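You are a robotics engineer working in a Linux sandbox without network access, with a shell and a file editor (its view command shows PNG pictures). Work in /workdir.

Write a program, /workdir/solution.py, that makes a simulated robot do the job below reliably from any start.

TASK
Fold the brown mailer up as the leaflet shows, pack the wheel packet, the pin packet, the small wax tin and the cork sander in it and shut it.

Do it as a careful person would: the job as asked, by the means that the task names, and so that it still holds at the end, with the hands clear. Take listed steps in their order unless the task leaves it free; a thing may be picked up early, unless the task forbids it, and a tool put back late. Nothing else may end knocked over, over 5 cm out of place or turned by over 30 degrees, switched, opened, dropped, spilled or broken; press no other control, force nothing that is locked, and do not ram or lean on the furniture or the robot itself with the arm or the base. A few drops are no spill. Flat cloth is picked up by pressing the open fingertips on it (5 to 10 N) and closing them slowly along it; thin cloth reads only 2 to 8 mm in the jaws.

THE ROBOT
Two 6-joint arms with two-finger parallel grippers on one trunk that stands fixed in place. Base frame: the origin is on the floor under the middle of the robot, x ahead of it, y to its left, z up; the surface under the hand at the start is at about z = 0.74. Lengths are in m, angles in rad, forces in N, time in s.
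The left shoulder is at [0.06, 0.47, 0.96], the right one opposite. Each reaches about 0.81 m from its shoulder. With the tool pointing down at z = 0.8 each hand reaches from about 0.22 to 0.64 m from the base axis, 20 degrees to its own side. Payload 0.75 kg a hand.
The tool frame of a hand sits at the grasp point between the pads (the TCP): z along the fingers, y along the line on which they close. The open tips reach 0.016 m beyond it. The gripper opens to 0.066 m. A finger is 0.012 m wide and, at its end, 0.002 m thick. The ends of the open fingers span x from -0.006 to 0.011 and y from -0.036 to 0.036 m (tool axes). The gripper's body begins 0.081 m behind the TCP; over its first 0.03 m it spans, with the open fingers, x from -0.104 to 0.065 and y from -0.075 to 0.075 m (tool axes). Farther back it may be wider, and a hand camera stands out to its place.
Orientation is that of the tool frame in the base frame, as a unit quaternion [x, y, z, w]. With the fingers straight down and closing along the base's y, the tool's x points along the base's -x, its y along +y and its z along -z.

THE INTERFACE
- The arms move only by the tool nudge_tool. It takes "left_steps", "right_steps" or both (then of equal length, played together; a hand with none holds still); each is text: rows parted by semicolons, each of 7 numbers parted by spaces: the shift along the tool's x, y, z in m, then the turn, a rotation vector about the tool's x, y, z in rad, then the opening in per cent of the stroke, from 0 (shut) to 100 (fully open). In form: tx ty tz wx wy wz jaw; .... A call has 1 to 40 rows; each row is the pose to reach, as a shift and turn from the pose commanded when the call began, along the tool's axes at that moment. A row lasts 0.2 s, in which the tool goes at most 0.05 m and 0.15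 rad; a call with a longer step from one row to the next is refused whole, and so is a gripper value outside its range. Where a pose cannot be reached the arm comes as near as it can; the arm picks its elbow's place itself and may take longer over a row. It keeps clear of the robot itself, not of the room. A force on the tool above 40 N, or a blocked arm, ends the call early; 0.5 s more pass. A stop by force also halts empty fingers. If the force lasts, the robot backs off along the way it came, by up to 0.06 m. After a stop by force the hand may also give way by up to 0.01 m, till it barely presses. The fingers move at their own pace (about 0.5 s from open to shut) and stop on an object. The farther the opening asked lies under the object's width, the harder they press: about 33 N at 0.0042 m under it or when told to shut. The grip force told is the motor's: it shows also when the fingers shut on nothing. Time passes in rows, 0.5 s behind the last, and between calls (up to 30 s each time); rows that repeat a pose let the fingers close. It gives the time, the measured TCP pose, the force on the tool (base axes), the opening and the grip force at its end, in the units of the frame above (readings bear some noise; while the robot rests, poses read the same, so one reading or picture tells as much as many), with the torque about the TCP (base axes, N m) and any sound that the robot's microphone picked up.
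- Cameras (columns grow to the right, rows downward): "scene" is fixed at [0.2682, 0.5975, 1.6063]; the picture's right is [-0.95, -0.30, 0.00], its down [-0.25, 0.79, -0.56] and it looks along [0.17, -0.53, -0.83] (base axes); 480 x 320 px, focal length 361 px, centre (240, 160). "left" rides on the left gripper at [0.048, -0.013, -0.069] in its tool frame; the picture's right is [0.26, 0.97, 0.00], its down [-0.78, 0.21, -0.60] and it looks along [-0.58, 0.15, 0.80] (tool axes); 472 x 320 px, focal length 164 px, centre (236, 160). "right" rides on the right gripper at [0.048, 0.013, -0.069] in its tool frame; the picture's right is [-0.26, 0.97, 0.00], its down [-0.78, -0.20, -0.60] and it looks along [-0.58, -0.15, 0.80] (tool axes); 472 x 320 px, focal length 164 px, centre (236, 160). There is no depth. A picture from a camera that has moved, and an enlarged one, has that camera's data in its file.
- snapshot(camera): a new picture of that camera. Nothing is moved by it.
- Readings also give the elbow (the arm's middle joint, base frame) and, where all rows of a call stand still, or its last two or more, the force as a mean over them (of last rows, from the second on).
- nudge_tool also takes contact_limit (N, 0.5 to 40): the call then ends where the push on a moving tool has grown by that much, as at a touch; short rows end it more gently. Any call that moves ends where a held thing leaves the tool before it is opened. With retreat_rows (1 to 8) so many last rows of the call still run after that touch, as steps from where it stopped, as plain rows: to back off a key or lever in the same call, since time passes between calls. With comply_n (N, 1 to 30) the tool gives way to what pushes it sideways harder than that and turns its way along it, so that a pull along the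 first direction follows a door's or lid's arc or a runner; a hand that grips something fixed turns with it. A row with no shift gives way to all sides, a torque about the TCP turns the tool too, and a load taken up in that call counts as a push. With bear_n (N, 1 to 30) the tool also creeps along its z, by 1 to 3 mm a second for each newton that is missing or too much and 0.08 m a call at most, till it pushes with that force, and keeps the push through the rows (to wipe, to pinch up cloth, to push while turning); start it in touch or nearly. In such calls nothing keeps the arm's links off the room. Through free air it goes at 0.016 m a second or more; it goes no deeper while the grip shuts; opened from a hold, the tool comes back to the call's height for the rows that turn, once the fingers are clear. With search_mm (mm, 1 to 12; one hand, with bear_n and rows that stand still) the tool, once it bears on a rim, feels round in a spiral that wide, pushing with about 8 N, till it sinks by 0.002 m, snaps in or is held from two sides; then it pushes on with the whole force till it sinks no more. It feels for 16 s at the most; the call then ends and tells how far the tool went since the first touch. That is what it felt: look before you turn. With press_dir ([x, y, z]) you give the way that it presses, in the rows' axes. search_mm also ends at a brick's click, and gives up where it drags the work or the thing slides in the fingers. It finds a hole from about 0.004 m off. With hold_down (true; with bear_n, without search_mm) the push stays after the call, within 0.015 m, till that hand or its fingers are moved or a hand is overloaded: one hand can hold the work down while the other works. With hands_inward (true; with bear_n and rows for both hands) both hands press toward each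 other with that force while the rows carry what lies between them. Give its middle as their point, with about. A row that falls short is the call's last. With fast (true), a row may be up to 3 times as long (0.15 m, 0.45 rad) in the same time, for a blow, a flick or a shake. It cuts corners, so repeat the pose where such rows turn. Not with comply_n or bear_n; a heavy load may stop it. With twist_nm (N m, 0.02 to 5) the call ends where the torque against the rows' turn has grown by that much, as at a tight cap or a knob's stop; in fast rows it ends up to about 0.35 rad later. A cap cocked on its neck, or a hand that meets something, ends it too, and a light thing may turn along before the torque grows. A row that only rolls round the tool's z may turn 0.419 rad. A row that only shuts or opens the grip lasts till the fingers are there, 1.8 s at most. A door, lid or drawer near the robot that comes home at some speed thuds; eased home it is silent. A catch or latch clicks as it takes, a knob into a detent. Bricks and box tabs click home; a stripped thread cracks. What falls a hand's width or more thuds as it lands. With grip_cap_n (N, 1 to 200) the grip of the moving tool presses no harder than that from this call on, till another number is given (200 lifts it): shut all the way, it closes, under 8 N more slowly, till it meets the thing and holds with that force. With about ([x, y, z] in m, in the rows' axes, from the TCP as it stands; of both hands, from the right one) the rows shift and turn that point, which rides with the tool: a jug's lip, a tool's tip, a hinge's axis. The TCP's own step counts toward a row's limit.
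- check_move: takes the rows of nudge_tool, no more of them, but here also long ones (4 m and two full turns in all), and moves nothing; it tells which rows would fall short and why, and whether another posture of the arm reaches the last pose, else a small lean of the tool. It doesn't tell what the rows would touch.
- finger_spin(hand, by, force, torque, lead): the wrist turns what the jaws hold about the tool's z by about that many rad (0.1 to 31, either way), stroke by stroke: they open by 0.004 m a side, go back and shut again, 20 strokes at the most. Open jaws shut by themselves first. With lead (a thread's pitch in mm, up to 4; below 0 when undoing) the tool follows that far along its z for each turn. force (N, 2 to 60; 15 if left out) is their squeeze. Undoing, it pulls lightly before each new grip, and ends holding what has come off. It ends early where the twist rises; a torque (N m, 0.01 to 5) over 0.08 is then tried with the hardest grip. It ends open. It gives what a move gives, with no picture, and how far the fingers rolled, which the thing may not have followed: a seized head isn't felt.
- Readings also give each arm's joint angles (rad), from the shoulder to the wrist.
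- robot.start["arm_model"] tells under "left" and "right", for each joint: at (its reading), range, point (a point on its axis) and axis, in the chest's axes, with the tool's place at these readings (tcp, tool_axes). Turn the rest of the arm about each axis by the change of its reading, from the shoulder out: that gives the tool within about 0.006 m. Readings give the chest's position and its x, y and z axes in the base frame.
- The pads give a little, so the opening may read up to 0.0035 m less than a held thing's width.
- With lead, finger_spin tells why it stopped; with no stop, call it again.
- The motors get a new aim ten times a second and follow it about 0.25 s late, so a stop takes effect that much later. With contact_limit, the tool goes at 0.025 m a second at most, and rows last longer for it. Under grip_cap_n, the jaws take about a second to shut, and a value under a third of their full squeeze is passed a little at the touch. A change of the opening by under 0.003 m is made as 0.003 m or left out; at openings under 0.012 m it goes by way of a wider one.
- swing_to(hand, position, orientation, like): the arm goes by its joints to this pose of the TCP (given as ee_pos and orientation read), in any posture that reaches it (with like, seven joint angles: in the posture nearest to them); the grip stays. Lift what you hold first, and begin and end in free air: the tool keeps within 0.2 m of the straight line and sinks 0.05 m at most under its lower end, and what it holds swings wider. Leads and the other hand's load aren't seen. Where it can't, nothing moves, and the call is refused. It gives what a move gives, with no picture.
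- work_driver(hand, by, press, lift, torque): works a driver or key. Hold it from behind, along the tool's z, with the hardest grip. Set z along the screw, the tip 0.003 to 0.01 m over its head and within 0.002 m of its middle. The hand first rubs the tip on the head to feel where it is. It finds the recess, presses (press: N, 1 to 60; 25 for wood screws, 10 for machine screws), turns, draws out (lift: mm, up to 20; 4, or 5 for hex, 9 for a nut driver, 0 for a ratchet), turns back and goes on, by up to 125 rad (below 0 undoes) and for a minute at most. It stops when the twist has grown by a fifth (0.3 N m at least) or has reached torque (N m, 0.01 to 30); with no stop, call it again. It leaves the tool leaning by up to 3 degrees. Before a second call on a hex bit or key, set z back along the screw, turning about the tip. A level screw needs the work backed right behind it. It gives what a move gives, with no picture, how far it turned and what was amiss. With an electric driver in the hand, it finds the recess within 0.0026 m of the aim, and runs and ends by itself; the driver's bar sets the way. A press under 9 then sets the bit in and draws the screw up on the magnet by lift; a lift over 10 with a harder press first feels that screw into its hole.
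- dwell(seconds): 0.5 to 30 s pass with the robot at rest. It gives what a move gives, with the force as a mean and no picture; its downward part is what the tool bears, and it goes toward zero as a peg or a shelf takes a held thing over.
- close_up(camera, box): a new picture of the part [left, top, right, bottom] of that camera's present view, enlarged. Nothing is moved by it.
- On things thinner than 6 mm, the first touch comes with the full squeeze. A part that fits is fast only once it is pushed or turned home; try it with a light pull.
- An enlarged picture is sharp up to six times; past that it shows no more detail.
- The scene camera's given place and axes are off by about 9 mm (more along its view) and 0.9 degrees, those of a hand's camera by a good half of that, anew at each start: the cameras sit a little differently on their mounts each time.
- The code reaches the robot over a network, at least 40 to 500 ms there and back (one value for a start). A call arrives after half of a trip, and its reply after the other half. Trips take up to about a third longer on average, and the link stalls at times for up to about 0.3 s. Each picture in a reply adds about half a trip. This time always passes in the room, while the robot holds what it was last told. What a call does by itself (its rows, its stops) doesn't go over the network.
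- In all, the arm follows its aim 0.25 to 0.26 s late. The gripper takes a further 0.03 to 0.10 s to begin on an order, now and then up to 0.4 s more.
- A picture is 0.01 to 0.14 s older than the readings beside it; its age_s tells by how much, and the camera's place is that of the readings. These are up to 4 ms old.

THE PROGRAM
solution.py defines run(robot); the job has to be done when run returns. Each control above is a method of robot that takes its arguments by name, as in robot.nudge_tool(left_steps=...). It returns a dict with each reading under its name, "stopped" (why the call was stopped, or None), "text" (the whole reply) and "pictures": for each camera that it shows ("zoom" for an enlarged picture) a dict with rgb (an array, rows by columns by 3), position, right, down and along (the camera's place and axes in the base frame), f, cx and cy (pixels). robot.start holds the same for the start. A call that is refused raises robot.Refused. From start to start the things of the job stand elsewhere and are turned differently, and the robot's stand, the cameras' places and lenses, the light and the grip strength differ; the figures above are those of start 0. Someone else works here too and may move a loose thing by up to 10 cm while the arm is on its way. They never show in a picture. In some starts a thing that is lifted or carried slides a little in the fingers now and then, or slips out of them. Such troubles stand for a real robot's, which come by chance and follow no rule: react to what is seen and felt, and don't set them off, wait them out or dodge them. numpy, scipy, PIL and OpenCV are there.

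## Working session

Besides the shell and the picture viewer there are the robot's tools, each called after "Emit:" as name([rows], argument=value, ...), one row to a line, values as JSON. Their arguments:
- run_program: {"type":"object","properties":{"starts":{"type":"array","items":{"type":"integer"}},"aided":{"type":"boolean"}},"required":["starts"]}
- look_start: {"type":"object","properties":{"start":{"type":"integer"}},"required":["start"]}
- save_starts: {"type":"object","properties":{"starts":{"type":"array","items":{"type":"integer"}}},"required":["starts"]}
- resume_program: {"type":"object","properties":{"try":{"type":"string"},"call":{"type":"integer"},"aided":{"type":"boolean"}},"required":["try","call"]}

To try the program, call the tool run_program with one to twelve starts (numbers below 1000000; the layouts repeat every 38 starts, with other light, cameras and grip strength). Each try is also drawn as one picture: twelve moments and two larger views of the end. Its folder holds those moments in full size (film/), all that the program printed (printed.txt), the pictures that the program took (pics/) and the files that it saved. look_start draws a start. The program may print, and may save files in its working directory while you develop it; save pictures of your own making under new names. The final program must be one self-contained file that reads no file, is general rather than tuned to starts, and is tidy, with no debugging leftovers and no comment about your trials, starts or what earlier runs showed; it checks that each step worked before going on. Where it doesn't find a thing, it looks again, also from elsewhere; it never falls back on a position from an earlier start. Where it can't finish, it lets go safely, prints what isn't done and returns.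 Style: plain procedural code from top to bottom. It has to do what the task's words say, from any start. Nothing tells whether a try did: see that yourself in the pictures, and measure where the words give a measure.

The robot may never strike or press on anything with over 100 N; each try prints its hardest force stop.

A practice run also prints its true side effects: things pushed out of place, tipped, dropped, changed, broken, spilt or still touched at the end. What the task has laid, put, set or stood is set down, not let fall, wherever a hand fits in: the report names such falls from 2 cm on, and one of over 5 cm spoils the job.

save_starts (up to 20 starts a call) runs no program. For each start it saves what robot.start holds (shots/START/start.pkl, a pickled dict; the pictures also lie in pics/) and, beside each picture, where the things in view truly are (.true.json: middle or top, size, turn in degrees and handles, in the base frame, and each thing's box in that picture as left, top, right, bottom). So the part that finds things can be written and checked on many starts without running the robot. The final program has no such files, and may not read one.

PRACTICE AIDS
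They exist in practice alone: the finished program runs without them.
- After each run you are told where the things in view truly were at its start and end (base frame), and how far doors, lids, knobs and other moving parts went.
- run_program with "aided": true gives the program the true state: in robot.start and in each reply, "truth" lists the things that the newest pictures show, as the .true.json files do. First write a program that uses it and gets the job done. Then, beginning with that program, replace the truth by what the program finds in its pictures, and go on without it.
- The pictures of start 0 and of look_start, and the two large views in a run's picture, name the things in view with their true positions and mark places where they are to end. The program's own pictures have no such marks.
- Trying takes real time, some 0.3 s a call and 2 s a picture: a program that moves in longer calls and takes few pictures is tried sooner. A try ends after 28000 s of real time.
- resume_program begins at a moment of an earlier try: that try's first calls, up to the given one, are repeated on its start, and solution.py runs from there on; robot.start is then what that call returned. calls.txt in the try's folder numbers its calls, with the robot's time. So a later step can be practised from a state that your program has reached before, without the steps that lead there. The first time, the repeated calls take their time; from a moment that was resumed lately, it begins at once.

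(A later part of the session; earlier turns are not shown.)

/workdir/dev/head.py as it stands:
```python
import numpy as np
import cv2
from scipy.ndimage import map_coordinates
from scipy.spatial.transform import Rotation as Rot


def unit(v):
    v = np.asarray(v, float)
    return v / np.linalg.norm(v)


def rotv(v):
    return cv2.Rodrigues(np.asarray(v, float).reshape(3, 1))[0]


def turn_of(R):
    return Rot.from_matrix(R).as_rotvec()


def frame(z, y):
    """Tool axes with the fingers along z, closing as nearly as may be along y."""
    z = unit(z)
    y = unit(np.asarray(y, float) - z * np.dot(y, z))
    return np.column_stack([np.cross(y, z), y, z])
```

```bash
cd /workdir && ls && wc -l src/*.py
```

```text
__pycache__
dev
pics
runs
shots
solution.py
src
start0
  207 src/arm.py
   88 src/dbg.py
   50 src/goods.py
   54 src/head.py
   52 src/kin.py
  123 src/lid.py
   64 src/main.py
   13 src/mk.py
  107 src/mock.py
   63 src/model.py
  125 src/pack.py
  197 src/roam.py
  179 src/sight.py
  351 src/work.py
 1673 total
```

```bash
cd /workdir && cat src/head.py src/kin.py src/arm.py
```

```text
"""Fold the roll-end mailer, pack the four goods in it and shut it.

Both arms are first calibrated on the flat blank. From then on a model of the mailer is fitted to the left hand's
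pictures after each move. The left hand folds; the right one holds the mailer down and fetches the goods.
"""
import cv2
import numpy as np
from scipy.ndimage import map_coordinates
from scipy.spatial import cKDTree
from scipy.spatial.transform import Rotation as Rot

UP = np.array([0, 0, 1.0])
S = {}  # what is known of the robot


class Trouble(Exception):
    pass


def unit(v):
    v = np.asarray(v, float)
    return v / np.linalg.norm(v)


def rotv(v):
    return cv2.Rodrigues(np.asarray(v, float).reshape(3, 1))[0]


def yawed(degrees):
    return rotv(UP * np.radians(degrees))


def turn_of(R):
    return Rot.from_matrix(R).as_rotvec()


def frame(z, y):
    """Tool axes with the fingers along z, closing as nearly as may be along y."""
    z = unit(z)
    y = unit(np.asarray(y, float) - z * np.dot(y, z))
    return np.column_stack([np.cross(y, z), y, z])


def leaning(way, tilt):
    """The direction that is tilted from straight down toward a level way."""
    return unit(np.asarray(way) * [1, 1, 0]) * np.sin(np.radians(tilt)) - UP * np.cos(np.radians(tilt))


def stages(table, n):
    """The rows of a table from its second on, with n steps from each to the next."""
    table = np.array(table, float)
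    return [a + (b - a) * k / n for a, b in zip(table, table[1:]) for k in range(1, n + 1)]


# ---------------------------------------------------------------- the arms



SIDE = {'left': 1, 'right': -1}
UPPER, FORE, HAND, BEND = 0.3059, 0.2999, 0.1999, 0.1962


def shoulder(h):
    return np.array([0.06, 0.47 * SIDE[h], 0.96])


def joints(h, p, R):
    """Joint angles (six) for a TCP pose, or None when the wrist is out of reach."""
    w = p - HAND * R[:, 2] - shoulder(h)
    d = np.linalg.norm(w)
    if not 0.1 < d < UPPER + FORE - 0.001:
        return None
    az = np.arctan2(w[1], w[0])
    line = np.arctan2(np.hypot(w[0], w[1]), w[2])
    upper = line - np.arccos((UPPER ** 2 + d * d - FORE ** 2) / (2 * UPPER * d))
    fore = line + np.arccos((FORE ** 2 + d * d - UPPER ** 2) / (2 * FORE * d))
    M = (rotv([0, 0, az]) @ rotv([0, fore, 0])).T @ R
    roll, pitch, spin = np.arctan2(M[1, 2], M[0, 2]), np.arccos(np.clip(M[2, 2], -1, 1)), np.arctan2(M[2, 1], -M[2, 0])
    k = -SIDE[h]
    return np.array([k * az, upper - BEND, fore - upper + BEND, k * roll, pitch, k * spin])


def pose_of(h, q):
    k = -SIDE[h]
    A = rotv([0, 0, k * q[0]])
    F = A @ rotv([0, q[1] + q[2], 0])
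    R = F @ rotv([0, 0, k * q[3]]) @ rotv([0, q[4], 0]) @ rotv([0, 0, k * q[5]])
    return shoulder(h) + UPPER * (A @ rotv([0, q[1] + BEND, 0]))[:, 2] + FORE * F[:, 2] + HAND * R[:, 2], R


def jacobian(h, q):
    """Rows: TCP shift and turn (base axes) for a turn of each joint."""
    p, R = pose_of(h, q)
    J = np.zeros((6, 6))
    for j in range(6):
        p1, R1 = pose_of(h, q + 1e-6 * np.eye(6)[j])
        M = R1 @ R.T
        J[:, j] = np.r_[p1 - p, M[2, 1], M[0, 2], M[1, 0]] / 1e-6
    return J


def weight(q):
    """Gravity's moment on the shoulder, in kg m."""
    return 0.741 * np.sin(q[1] + BEND) + 0.453 * np.sin(q[1] + q[2]) + 0.09 * np.sin(q[1] + q[2] + q[4] * np.cos(q[3]))


TIP = np.array([0.0025, 0, 0.016])
STIFF = np.array([250.0, 265, 227, 30, 100, 30])
STROKE = 0.066


def note_readings(reply):
    for h in SIDE:
        if h + '_ee_pos' in reply:
            a = S[h]
            a['p'] = np.array(reply[h + '_ee_pos'])
            a['R'] = Rot.from_quat(reply[h + '_orientation']).as_matrix()
            a['q'] = np.delete(reply[h + '_joint angles'], 2)
            a['q'][:3] += np.linalg.lstsq(jacobian(h, a['q'])[:3, :3], a['p'] - pose_of(h, a['q'])[0], rcond=0.05)[0]
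            a['f'] = np.array(reply.get(h + '_mean force', reply[h + '_ft_force']))
            a['gap'] = reply[h + '_finger_gap']
    return reply


def call(name, **args):
    try:
        reply = getattr(S['robot'], name)(**args)
    except S['robot'].Refused as refusal:
        raise Trouble('%s was refused: %s' % (name, refusal))
    S['clicks'] += sum(row.count('click') for row in reply['text'].split('\n') if row.startswith('heard'))
    return note_readings(reply)


def tip_pose(h, q):
    """Where the fingertips truly are at these joint readings."""
    p, R = pose_of(h, q + S[h]['off'])
    return p + R @ TIP, R


def tip(h):
    return tip_pose(h, S[h]['q'])[0]


def finger(h, way):
    """The tip of the finger that lies toward this way."""
    P, R = tip_pose(h, S[h]['q'])
    return P + R[:, 1] * np.sign(R[:, 1] @ way) * S[h]['gap'] / 2


def aim(h):
    return tip_pose(h, S[h]['want'])


def reading_for(h, P, R):
    q = joints(h, P - R @ TIP, R)
    return None if q is None else q - S[h]['off']


def easy(h, P, R):
    """Whether the arm takes this pose well inside its joints' ranges."""
    q = reading_for(h, P, R)
    return q is not None and 0.3 < q[4] < 2.1 and abs(q[3]) < 2.7 and abs(q[5]) < 2.9 and q[1] < 1.15 and 0.4 < q[2] < 2.9


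def handy(h, P, z, y):
    """Tool axes along z and y, turned the way round that twists the wrist less."""
    ways = [frame(z, y), frame(z, -y)]
    twists = [reading_for(h, P, R) for R in ways]
    return ways[int(np.argmin([9 if q is None else abs(q[5]) for q in twists]))]


def lag(h, q, way):
    """How far the command must lead each joint as it moves this way (-1 to 1) against its friction."""
    load, trim = weight(q), S[h]['trim']
    friction = np.array([0.003, 0.003 + 0.019 * load, 0.007, 0.003, 0.005, 0.003])
    return way * friction + np.array([0, -0.026 * load, -0.004, 0, 0, 0]) + np.where(way > 0, trim[0], trim[1]) * np.abs(way)


def forget_aim(h):
    a = S[h]
    a['cmd'], a['want'], a['way'] = (a['p'], a['R']), a['q'].copy(), np.zeros(6)


def settle(h):
    """Command the pose that the arm reads, so that the command is known again."""
    p, R = S[h]['p'], S[h]['R']
    call('swing_to', hand=h, position=p.tolist(), orientation=Rot.from_matrix(R).as_quat().tolist())
    S[h]['cmd'], S[h]['want'], S[h]['pressing'] = (p, R), S[h]['q'].copy(), False


def line(h, points, step=0.03, turn=0.1):
    """Joint rows that take the fingertips straight through points, each (place, axes, opening in mm)."""
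    p, R = aim(h)
    rows = []
    for p1, R1, jaw in points:
        w = turn_of(R.T @ R1)
        n = max(1, int(np.ceil(max(np.linalg.norm(p1 - p) / step, np.linalg.norm(w) / turn) - 1e-6)))
        for k in range(1, n + 1):
            q = reading_for(h, p + (p1 - p) * k / n, R @ rotv(w * k / n))
            if q is None:
                raise Trouble('the %s arm cannot reach %s' % (h, np.round(p1, 3)))
            rows.append((q, jaw))
        p, R = p1, R1
    return rows


def sweep(h, q0, q1):
    """Joint angles on the way from q0 to q1, all turning evenly."""
    n = int(max(np.abs(q1 - q0).max() / 0.1, np.abs((q1 - q0)[[1, 2, 4]].sum()) / 0.1,
                np.linalg.norm(pose_of(h, q1)[0] - pose_of(h, q0)[0]) / 0.035)) + 1
    return stages([q0, q1], n)


def percent(jaw):
    return np.clip(jaw / 10 / STROKE, 0, 100)


def play(h, rows, push=0, learn=False, **options):
    """Play joint rows, pushing down with push newtons. Gives False if a held thing left the fingers on the way."""
    a = S[h]
    start, last, steps = a['q'], a['q'], [a['cmd']]
    for q, jaw in rows:
        a['way'] = np.clip(a['way'] + (q - last) / 0.0015, -1, 1)
        p1, R1 = pose_of(h, q + lag(h, q, a['way']) - (jacobian(h, q)[2] * push / STIFF if push else 0))
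        (p, R), last = steps[-1][:2], q
        w = turn_of(R.T @ R1)
        n = int(max(np.linalg.norm(p1 - p) / 0.048, np.linalg.norm(w) / 0.145)) + 1
        steps += [(p + (p1 - p) * k / n, R @ rotv(w * k / n), jaw) for k in range(1, n + 1)]
    steps = steps[1:]
    while steps:
        p0, R0 = a['cmd']
        turns = [turn_of(R0.T @ R) for _, R, _ in steps[:40]]
        n = next((k for k, w in enumerate(turns) if np.linalg.norm(w) > 2.8), len(turns))
        text = ';'.join(' '.join('%.6f' % x for x in [*(R0.T @ (p - p0)), *w, percent(jaw)]) for (p, _, jaw), w in zip(steps[:n], turns))
        a['cmd'], a['jaw'], steps = steps[n - 1][:2], steps[n - 1][2], steps[n:]
        reply = call('nudge_tool', **{h + '_steps': text}, **options)
        if reply['stopped'] or 'out of reach' in reply['text']:
            forget_aim(h)
            if 'left the tool' in str(reply['stopped']):
                return False
            raise Trouble(reply['stopped'] or 'a move of the %s arm fell short' % h)
    a['want'] = rows[-1][0]
    if learn:
        moved = (np.abs(a['way']) > 0.99) & ((a['q'] - start) * a['way'] > 0.004)
        miss = np.clip(a['want'] - a['q'], -0.01, 0.01) * moved
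        a['trim'] += 0.6 * np.array([miss * (a['way'] > 0), miss * (a['way'] < 0)])
    return True


def follow(h, points, step=0.03, turn=0.1, **options):
    """Play through the points, going on where the robot stops because the card leaves the fingers."""
    for _ in range(4):
        if play(h, line(h, points, step, turn), **options):
            return
        near = np.argmin([np.linalg.norm(p[0] - tip(h)) for p in points])
        points = points[min(near + 1, len(points) - 1):]


def go(h, P, R=None, jaw=None, **options):
    follow(h, [(P, aim(h)[1] if R is None else R, S[h]['jaw'] if jaw is None else jaw)], **options)


def away(h, shift):
    """Draw the hand off from what it touches."""
    go(h, aim(h)[0] + shift, step=0.015)
    if S[h]['pressing']:
        settle(h)


def bear(h, points, force, **options):
    """Follow the points while pushing straight down with this force."""
    S[h]['pressing'] = True
    return play(h, line(h, points), bear_n=force, press_dir=(S[h]['cmd'][1].T @ -UP).tolist(), **options)


def land(h, P, force=4):
    """Lower the fingertips onto whatever lies at P until they press lightly."""
    go(h, P + UP * 0.018, step=0.015, learn=True)
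    go(h, P + UP * 0.006, step=0.006, learn=True)
    free = S[h]['f'][2]
    for z in np.arange(0.0045, -0.012, -0.0015):
        go(h, P + UP * z)
        if S[h]['f'][2] - free > force:
            return
    raise Trouble('the %s hand felt nothing where the mailer should be' % h)


def grip(h, jaw, force=200):
    """Move only the fingers; gives the gap in mm at which they come to rest."""
    S[h]['jaw'] = jaw
    for _ in range(4):
        gap = S[h]['gap']
        call('nudge_tool', **{h + '_steps': '0 0 0 0 0 0 %.1f' % percent(jaw)}, grip_cap_n=force)
        if abs(S[h]['gap'] - gap) < 0.001 or abs(S[h]['gap'] - jaw / 1000) < 0.001:
            break
    return S[h]['gap'] * 1000


def begin(robot):
    S.update(robot=robot, clicks=0)
    for h in SIDE:
        S[h] = dict(off=np.zeros(6), mount=np.zeros(6), way=np.zeros(6), trim=np.zeros((2, 6)), casts=[])
    note_readings(robot.start)
    for h in SIDE:
        a, picture = S[h], robot.start['pictures'][h]
        a['lens'] = a['R'].T @ (picture['position'] - a['p'])
        a['ray'] = a['R'].T @ unit(picture['along'] - 0.33 * picture['down'])  # passes just clear of the fingers
    call('dwell', seconds=0.5)
    for h in SIDE:
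        settle(h)
        S[h]['jaw'] = S[h]['gap'] * 1000
```

```bash
cd /workdir && cat src/model.py src/sight.py src/goods.py
```

```text
# ---------------------------------------------------------------- the mailer

# The blank, in mm: u to the right, v toward the lid. Each panel: parent, a point on its crease, crease direction, outline.
CARD = 3.0
TABLE = 0.74


def mirrored(half):
    return half + [(-u, v) for u, v in half[::-1]]


PANELS = {
    'base': (None, None, None, mirrored([(93.3, -56.5), (93.3, 56.5)])),
    'front': ('base', (0, -56.5), (-1, 0), mirrored([(4.2, -104.6), (8.8, -108.6), (11, -114.8), (89.9, -114.8), (89.9, -56.5)])),
    'back': ('base', (0, 56.5), (1, 0), mirrored([(89.9, 56.5), (89.9, 114.4)])),
    'lid': ('back', (0, 114.4), (1, 0), mirrored([(82.2, 114.4), (82.2, 224.6)])),
    'flap': ('lid', (0, 224.3), (1, 0), mirrored([(77.3, 224.6), (77.2, 254.2), (75.5, 262.9), (70.7, 270.4), (62.7, 275.2), (55, 276.7)])),
}
EAR = [(89.9, 59.6), (137.8, 59.7), (141.8, 63.7), (141.8, 96.7), (117.6, 110.6), (89.9, 112.5)]
for tag, sign in (('R', 1), ('L', -1)):
    for name, parent, crease, outline in (
            ('outer', 'base', 93.3, [(93.3, -56.9), (99, -57.8), (151.3, -57.8), (151.3, 57.8), (99, 57.8), (93.3, 56.9)]),
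            ('top', 'outer' + tag, 151.3, [(151.3, -53.7), (158, -53.5), (158, 53.5), (151.3, 53.7)]),
            ('inner', 'top' + tag, 158, [(158, -53.5), (213.5, -50.6), (213.5, 50.6), (158, 53.5)]),
            ('earF', 'front', 89.9, [(u, -v) for u, v in EAR[::-1]]),
            ('earB', 'back', 89.9, EAR),
            ('wing', 'lid', 81.9, [(82.2, 117.5), (91.2, 119), (98.8, 123), (106.5, 129.3), (114.6, 138.8), (123.3, 150.9),
                                   (130.4, 163.7), (130.4, 200.8), (82.2, 217.6)])):
        PANELS[name + tag] = (parent, (sign * crease, 0), (0, -sign), [(sign * u, v) for u, v in outline[::sign]])
CREASES = list(PANELS)[1:]
BOX = dict.fromkeys(['x', 'y', 'yaw'] + CREASES, 0.0)  # its place, heading and crease angles (degrees)


def fold(angles):
    """Each panel's rotation and offset in the mailer's frame, for crease angles in degrees."""
    out = {}
    for name, (parent, at, axis, _) in PANELS.items():
        if parent is None:
            out[name] = np.eye(3), np.zeros(3)
            continue
        R0, t0 = out[parent]
        c, s = np.cos(np.radians(angles.get(name, 0))), np.sin(np.radians(angles.get(name, 0)))
        x, y = axis
        R = np.array([[c + x * x * (1 - c), 0, y * s], [0, c + y * y * (1 - c), -x * s], [-y * s, x * s, c]])
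        p = np.array([at[0], at[1], CARD / 2])
        out[name] = R0 @ R, t0 + R0 @ (p - R @ p)
    return out


def box_frame():
    return np.array([BOX['x'], BOX['y'], TABLE]), yawed(BOX['yaw'])


def W(u, v, z):
    """A point of the mailer's frame, given in mm, in the base frame."""
    c, B = box_frame()
    return c + B @ np.array([u, v, z]) / 1000


def D(u, v, z):
    return box_frame()[1] @ np.array([u, v, z], float)


# ---------------------------------------------------------------- fitting the mailer to pictures

def as_view(h, picture):
    """A hand picture with what the fit needs: how far each pixel is card (+) or table (-), and the arm's readings."""
    rgb = picture['rgb'].astype(np.float32)
    soft = cv2.GaussianBlur(rgb, (0, 0), 0.9)
    if S[h]['gap'] > 0.06:  # the open fingers fill the lower corners, and they are grey
        fingers = np.vstack([soft[200:, :150].reshape(-1, 3), soft[200:, -150:].reshape(-1, 3)]) + 4
        fingers = fingers[fingers[:, 1] >= min(29, np.percentile(fingers[:, 1], 70))]
        S[h]['casts'].append(np.median(fingers / fingers[:, 1:2], axis=0))
    cast = np.median(S[h]['casts'], axis=0).astype(np.float32)
    rgb, soft = rgb / cast, soft / cast
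    tone = np.log((soft[..., 0] + 10) / (soft[..., 1] + 10))
    card = np.sign(tone) * np.clip((np.abs(tone) - 0.05) / 0.07, 0, 1)
    _, labels, stats, _ = cv2.connectedComponentsWithStats(np.uint8(card < -0.5))
    table = np.zeros(card.shape, np.uint8)
    green = np.uint8((card < -0.5) & (stats[labels, cv2.CC_STAT_AREA] > 700))
    if green.any():
        cv2.fillConvexPoly(table, cv2.convexHull(cv2.findNonZero(green)), 1)
    table = cv2.dilate(table, np.ones((11, 11)))
    card *= table  # the floor is as brown as the card
    p, R = pose_of(h, S[h]['q'])
    return dict(h=h, q=S[h]['q'].copy(), rgb=cv2.GaussianBlur(rgb, (0, 0), 0.6), f=picture['f'], middle=np.array([picture['cx'], picture['cy']]) - 0.5,
                at=R.T @ (picture['position'] - p), axes=R.T @ np.column_stack([picture[k] for k in ('right', 'down', 'along')]),
                card=card, table=table, contrast=cv2.GaussianBlur(rgb[..., 0] - rgb[..., 1], (0, 0), 0.7))


def camera(view):
    """The true place and axes of the camera that took the view."""
    a = S[view['h']]
    p, R = pose_of(view['h'], view['q'] + a['off'])
    return p + R @ (view['at'] + a['mount'][:3]), R @ rotv(a['mount'][3:]) @ view['axes']


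def pixels(view, X):
    return view['middle'] + view['f'] * X[..., :2] / np.maximum(X[..., 2:], 0.01)


def sample(image, at):
    return map_coordinates(image, [at[..., 1], at[..., 0]], order=1)


def placed():
    """Each panel's axes (for mm) and origin in the base frame."""
    c, B = box_frame()
    return [(B @ M / 1000, c + B @ t / 1000) for M, t in fold(BOX).values()]


OUTLINES = [np.array([(u, v, CARD / 2) for u, v in panel[3]]) for panel in PANELS.values()]


def silhouette(view, panels, shrink=1):
    """Where the mailer, as it is believed to be, covers the view."""
    at, axes = camera(view)
    mask = np.zeros(np.array(view['card'].shape) // shrink, np.uint8)
    for outline, (M, t) in zip(OUTLINES, panels):
        X = (outline @ M.T + t - at) @ axes
        if X[:, 2].min() < 0.02:
            X = np.linspace(X, np.roll(X, -1, 0), 20, axis=1).reshape(-1, 3)
            X = X[X[:, 2] > 0.02]
        if len(X) > 2:
            cv2.fillPoly(mask, [np.int32(((pixels(view, X) + 0.5) / shrink - 0.5) * 16)], 1, shift=4)
    return mask


def overlap(views):
    """Card less table under the believed mailer, in pixels."""
    panels, total = placed(), 0
    for view in views:
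        if 'small' not in view:
            view['small'] = cv2.resize(view['card'], None, fx=0.5, fy=0.5, interpolation=cv2.INTER_AREA)
        total += 4 * float(view['small'][silhouette(view, panels, 2) > 0].sum())
    return total


def climb(views, free, rounds=4):
    """Change the free values, each (store, key, step), by ever smaller steps while the overlap grows."""
    best = overlap(views)
    for scale in 0.5 ** np.arange(rounds):
        for _ in range(12):
            before = best
            for store, key, step in free:
                for way in (1, -1):
                    store[key] += way * step * scale
                    score = overlap(views)
                    if score > best + 8:
                        best = score
                        break
                    store[key] -= way * step * scale
            if best == before:
                break
    return best


def rim_points():
    """Points along every panel's rim, with the panel's number and the rim's direction."""
    rows = []
    for k, outline in enumerate(OUTLINES):
        for a, b in zip(outline, np.roll(outline, -1, 0)):
            n = int(np.linalg.norm(b - a) / 4)
            points = [a + (b - a) * (i + 0.5) / n for i in range(n)]
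            rows += [(k, *p, *unit(b - a)) for p in points if abs(p[0]) < 213 or abs(p[1]) < 16]
    rows = np.array(rows)
    return rows[:, 0].astype(int), rows[:, 1:4], rows[:, 4:]


RIM_PANEL, RIM, RIM_WAY = rim_points()


def rim_pixels(view, panels, which, points):
    at, axes = camera(view)
    M, t = (np.array(part)[which] for part in zip(*panels))
    return pixels(view, (np.einsum('nij,nj->ni', M, points) + t - at) @ axes)


def match_edges(view, reach):
    """Pair the rim points of the believed silhouette with the steps from card to table within reach."""
    panels = placed()
    mask = silhouette(view, panels)
    at = rim_pixels(view, panels, RIM_PANEL, RIM)
    along = rim_pixels(view, panels, RIM_PANEL, RIM + RIM_WAY) - at
    length = np.linalg.norm(along, axis=1) + 1e-9
    normal = along[:, ::-1] * [1, -1] / length[:, None]
    covered = [sample(mask, at + normal * s) + sample(mask, at + normal * s * 2) for s in (2, -2)]
    normal[covered[0] > 0] *= -1
    keep = ((covered[0] == 0) != (covered[1] == 0)) & (np.abs(at - view['middle']) < view['middle'] - 3).all(1) & (length < 8)
    which, points, at, normal = RIM_PANEL[keep], RIM[keep], at[keep], normal[keep]
    outward = ((rim_pixels(view, panels, which, points + UP) - at) * normal).sum(1)
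    points = points + np.sign(outward)[:, None] * UP * CARD / 2
    at = rim_pixels(view, panels, which, points)
    s = np.arange(-reach - 2.5, reach + 2.6, 0.5)
    ray = at[:, None] + normal[:, None] * s[:, None]
    contrast, card = sample(view['contrast'], ray), sample(view['card'], ray)
    drop = contrast[:, 4:-6] - contrast[:, 6:-4]
    step = drop * ((card[:, :-10] > 0.3) & (card[:, 10:] < -0.3))
    peak = (step * (1 - 0.3 * np.abs(s[5:-5]) / reach)).argmax(1)
    top = step[np.arange(len(peak)), peak]
    near = np.clip(drop - 0.6 * top[:, None], 0, None) * (np.abs(np.arange(drop.shape[1]) - peak[:, None]) < 5)
    shift = near @ s[5:-5] / (near.sum(1) + 1e-9)
    found = top > 3
    inside, outside = card[:, len(s) // 2 - 7], card[:, len(s) // 2 + 7]
    return dict(which=which[found], points=points[found], normal=normal[found], goal=(at + normal * shift[:, None])[found],
                weight=np.minimum(1, 2 * length[keep][found]), seen=which[found & (np.abs(shift) < 2)],
                wrong=which[(inside < -0.5) | (outside > 0.5) & ~(found & (np.abs(shift) < 2))])


def refine(views, free, reaches=(8, 5, 3, 2)):
    """Fit the free values, each (store, key, spread), to the edges in the views."""
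    moved = np.zeros(len(free))
    for reach in reaches:
        edges = [match_edges(view, reach) for view in views]

        def misses():
            panels = placed()
            return np.concatenate([((rim_pixels(view, panels, e['which'], e['points']) - e['goal']) * e['normal']).sum(1)
                                   for view, e in zip(views, edges)])

        miss, J = misses(), []
        for store, key, s in free:
            store[key] += s * 1e-3
            J.append((misses() - miss) * 1e3)
            store[key] -= s * 1e-3
        J, change = np.array(J).T, np.zeros(len(free))
        for _ in range(6):
            scale = max(0.6, reach / 4)
            weight = np.concatenate([e['weight'] for e in edges]) / (scale ** 2 + (miss + J @ change) ** 2) / 4
            H = J.T @ (J * weight[:, None]) + np.eye(len(free))
            change = -np.linalg.solve(H, J.T @ (weight * miss) + moved)
        moved += change
        for (store, key, s), d in zip(free, change):
            store[key] += d * s


def agreement(views):
    """How many rim points lie on an edge that is seen, and how many where the picture says otherwise."""
    edges = [match_edges(view, 2) for view in views]
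    return sum(len(e['seen']) for e in edges), sum(len(e['wrong']) for e in edges)


# ---------------------------------------------------------------- finding the goods

GOODS = {'small wax tin': (40, 40, 17), 'pin packet': (56, 22, 18), 'wheel packet': (52, 36, 18), 'cork sander': (48, 26, 18)}
THINGS = {}  # for each that has been found: the middle of its top face, and its heading
BOARD = 0.016


def plan(views, name, X, grain):
    """The views laid onto the level grid X: the direction of edges (doubled, as complex numbers) and the thing's colour."""
    edges, colour, count = 0, 0, 0
    for view in views:
        at, axes = camera(view)
        px = pixels(view, (X - at) @ axes).astype(np.float32)
        rgb = cv2.remap(view['rgb'], px[..., 0], px[..., 1], cv2.INTER_LINEAR)
        shown = cv2.erode(cv2.remap(view['table'], px[..., 0], px[..., 1], cv2.INTER_NEAREST), np.ones((3, 3)))
        down, across = np.gradient(np.sqrt(rgb), grain, axis=(0, 1))
        slope = across + 1j * down
        edges = edges + shown * (slope ** 2).sum(2) / ((np.abs(slope) ** 2).sum(2) + 0.3 ** 2)
        r, g, b = np.log(rgb + 10).transpose(2, 0, 1)
        like = {'wheel packet': b - g, 'pin packet': r - g - np.abs(g - b)}.get(name, np.minimum(g - b, 2 * (r - g) + 0.1))
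        colour, count = colour + shown * np.clip(like / 0.3, 0, 1), count + shown
    count = np.maximum(count, len(views) / 2)
    return edges / count, np.float32(colour / count)


def match_thing(views, name, middle, radius, yaws, grain):
    """The best match of the thing's top face in the level plane through middle: its score, place and heading."""
    steps = np.arange(-radius - 34, radius + 34.1, grain) / 1000
    X = middle + np.stack(np.broadcast_arrays(steps[None], steps[:, None], 0), -1)
    edges, colour = plan(views, name, X, grain)
    allowed = (np.abs(X - middle).max(-1) <= radius / 1000) & (X[..., 0] < 0.6)
    length, width, _ = GOODS[name]
    grid = np.arange(-int(34 / grain), int(34 / grain) + 1) * grain
    best = 0, middle, yaws[0]
    for yaw in yaws if length != width else [0]:
        z = (grid[None] + 1j * grid[:, None]) * np.exp(-1j * np.radians(yaw))
        a, b = np.abs(z.real) - length / 2, np.abs(z.imag) - width / 2
        out, normal = (np.abs(z) - 18.5, z ** 2 / (np.abs(z) ** 2 + 1e-9)) if length == width else (np.maximum(a, b), np.sign(a - b))
        normal = normal * np.exp(2j * np.radians(yaw))
        score = np.clip(cv2.filter2D(colour, -1, (out < -3) / (out < -3).sum()) / 0.35, 0, 1) * allowed
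        for side in ((a > b) & (z.real > 0), (a > b) & (z.real < 0), (a <= b) & (z.imag > 0), (a <= b) & (z.imag < 0)):
            rim = side * np.exp(-(out / max(1, grain)) ** 2)
            kernel = rim * normal / rim.sum()
            fit = sum(cv2.filter2D(np.float32(part(edges)), -1, part(kernel)) for part in (np.real, np.imag))
            score = score * np.clip(fit + 0.05, 0, 1) ** 0.25
        if score.max() > best[0]:
            best = score.max(), X[np.unravel_index(score.argmax(), score.shape)], yaw
    return best
```

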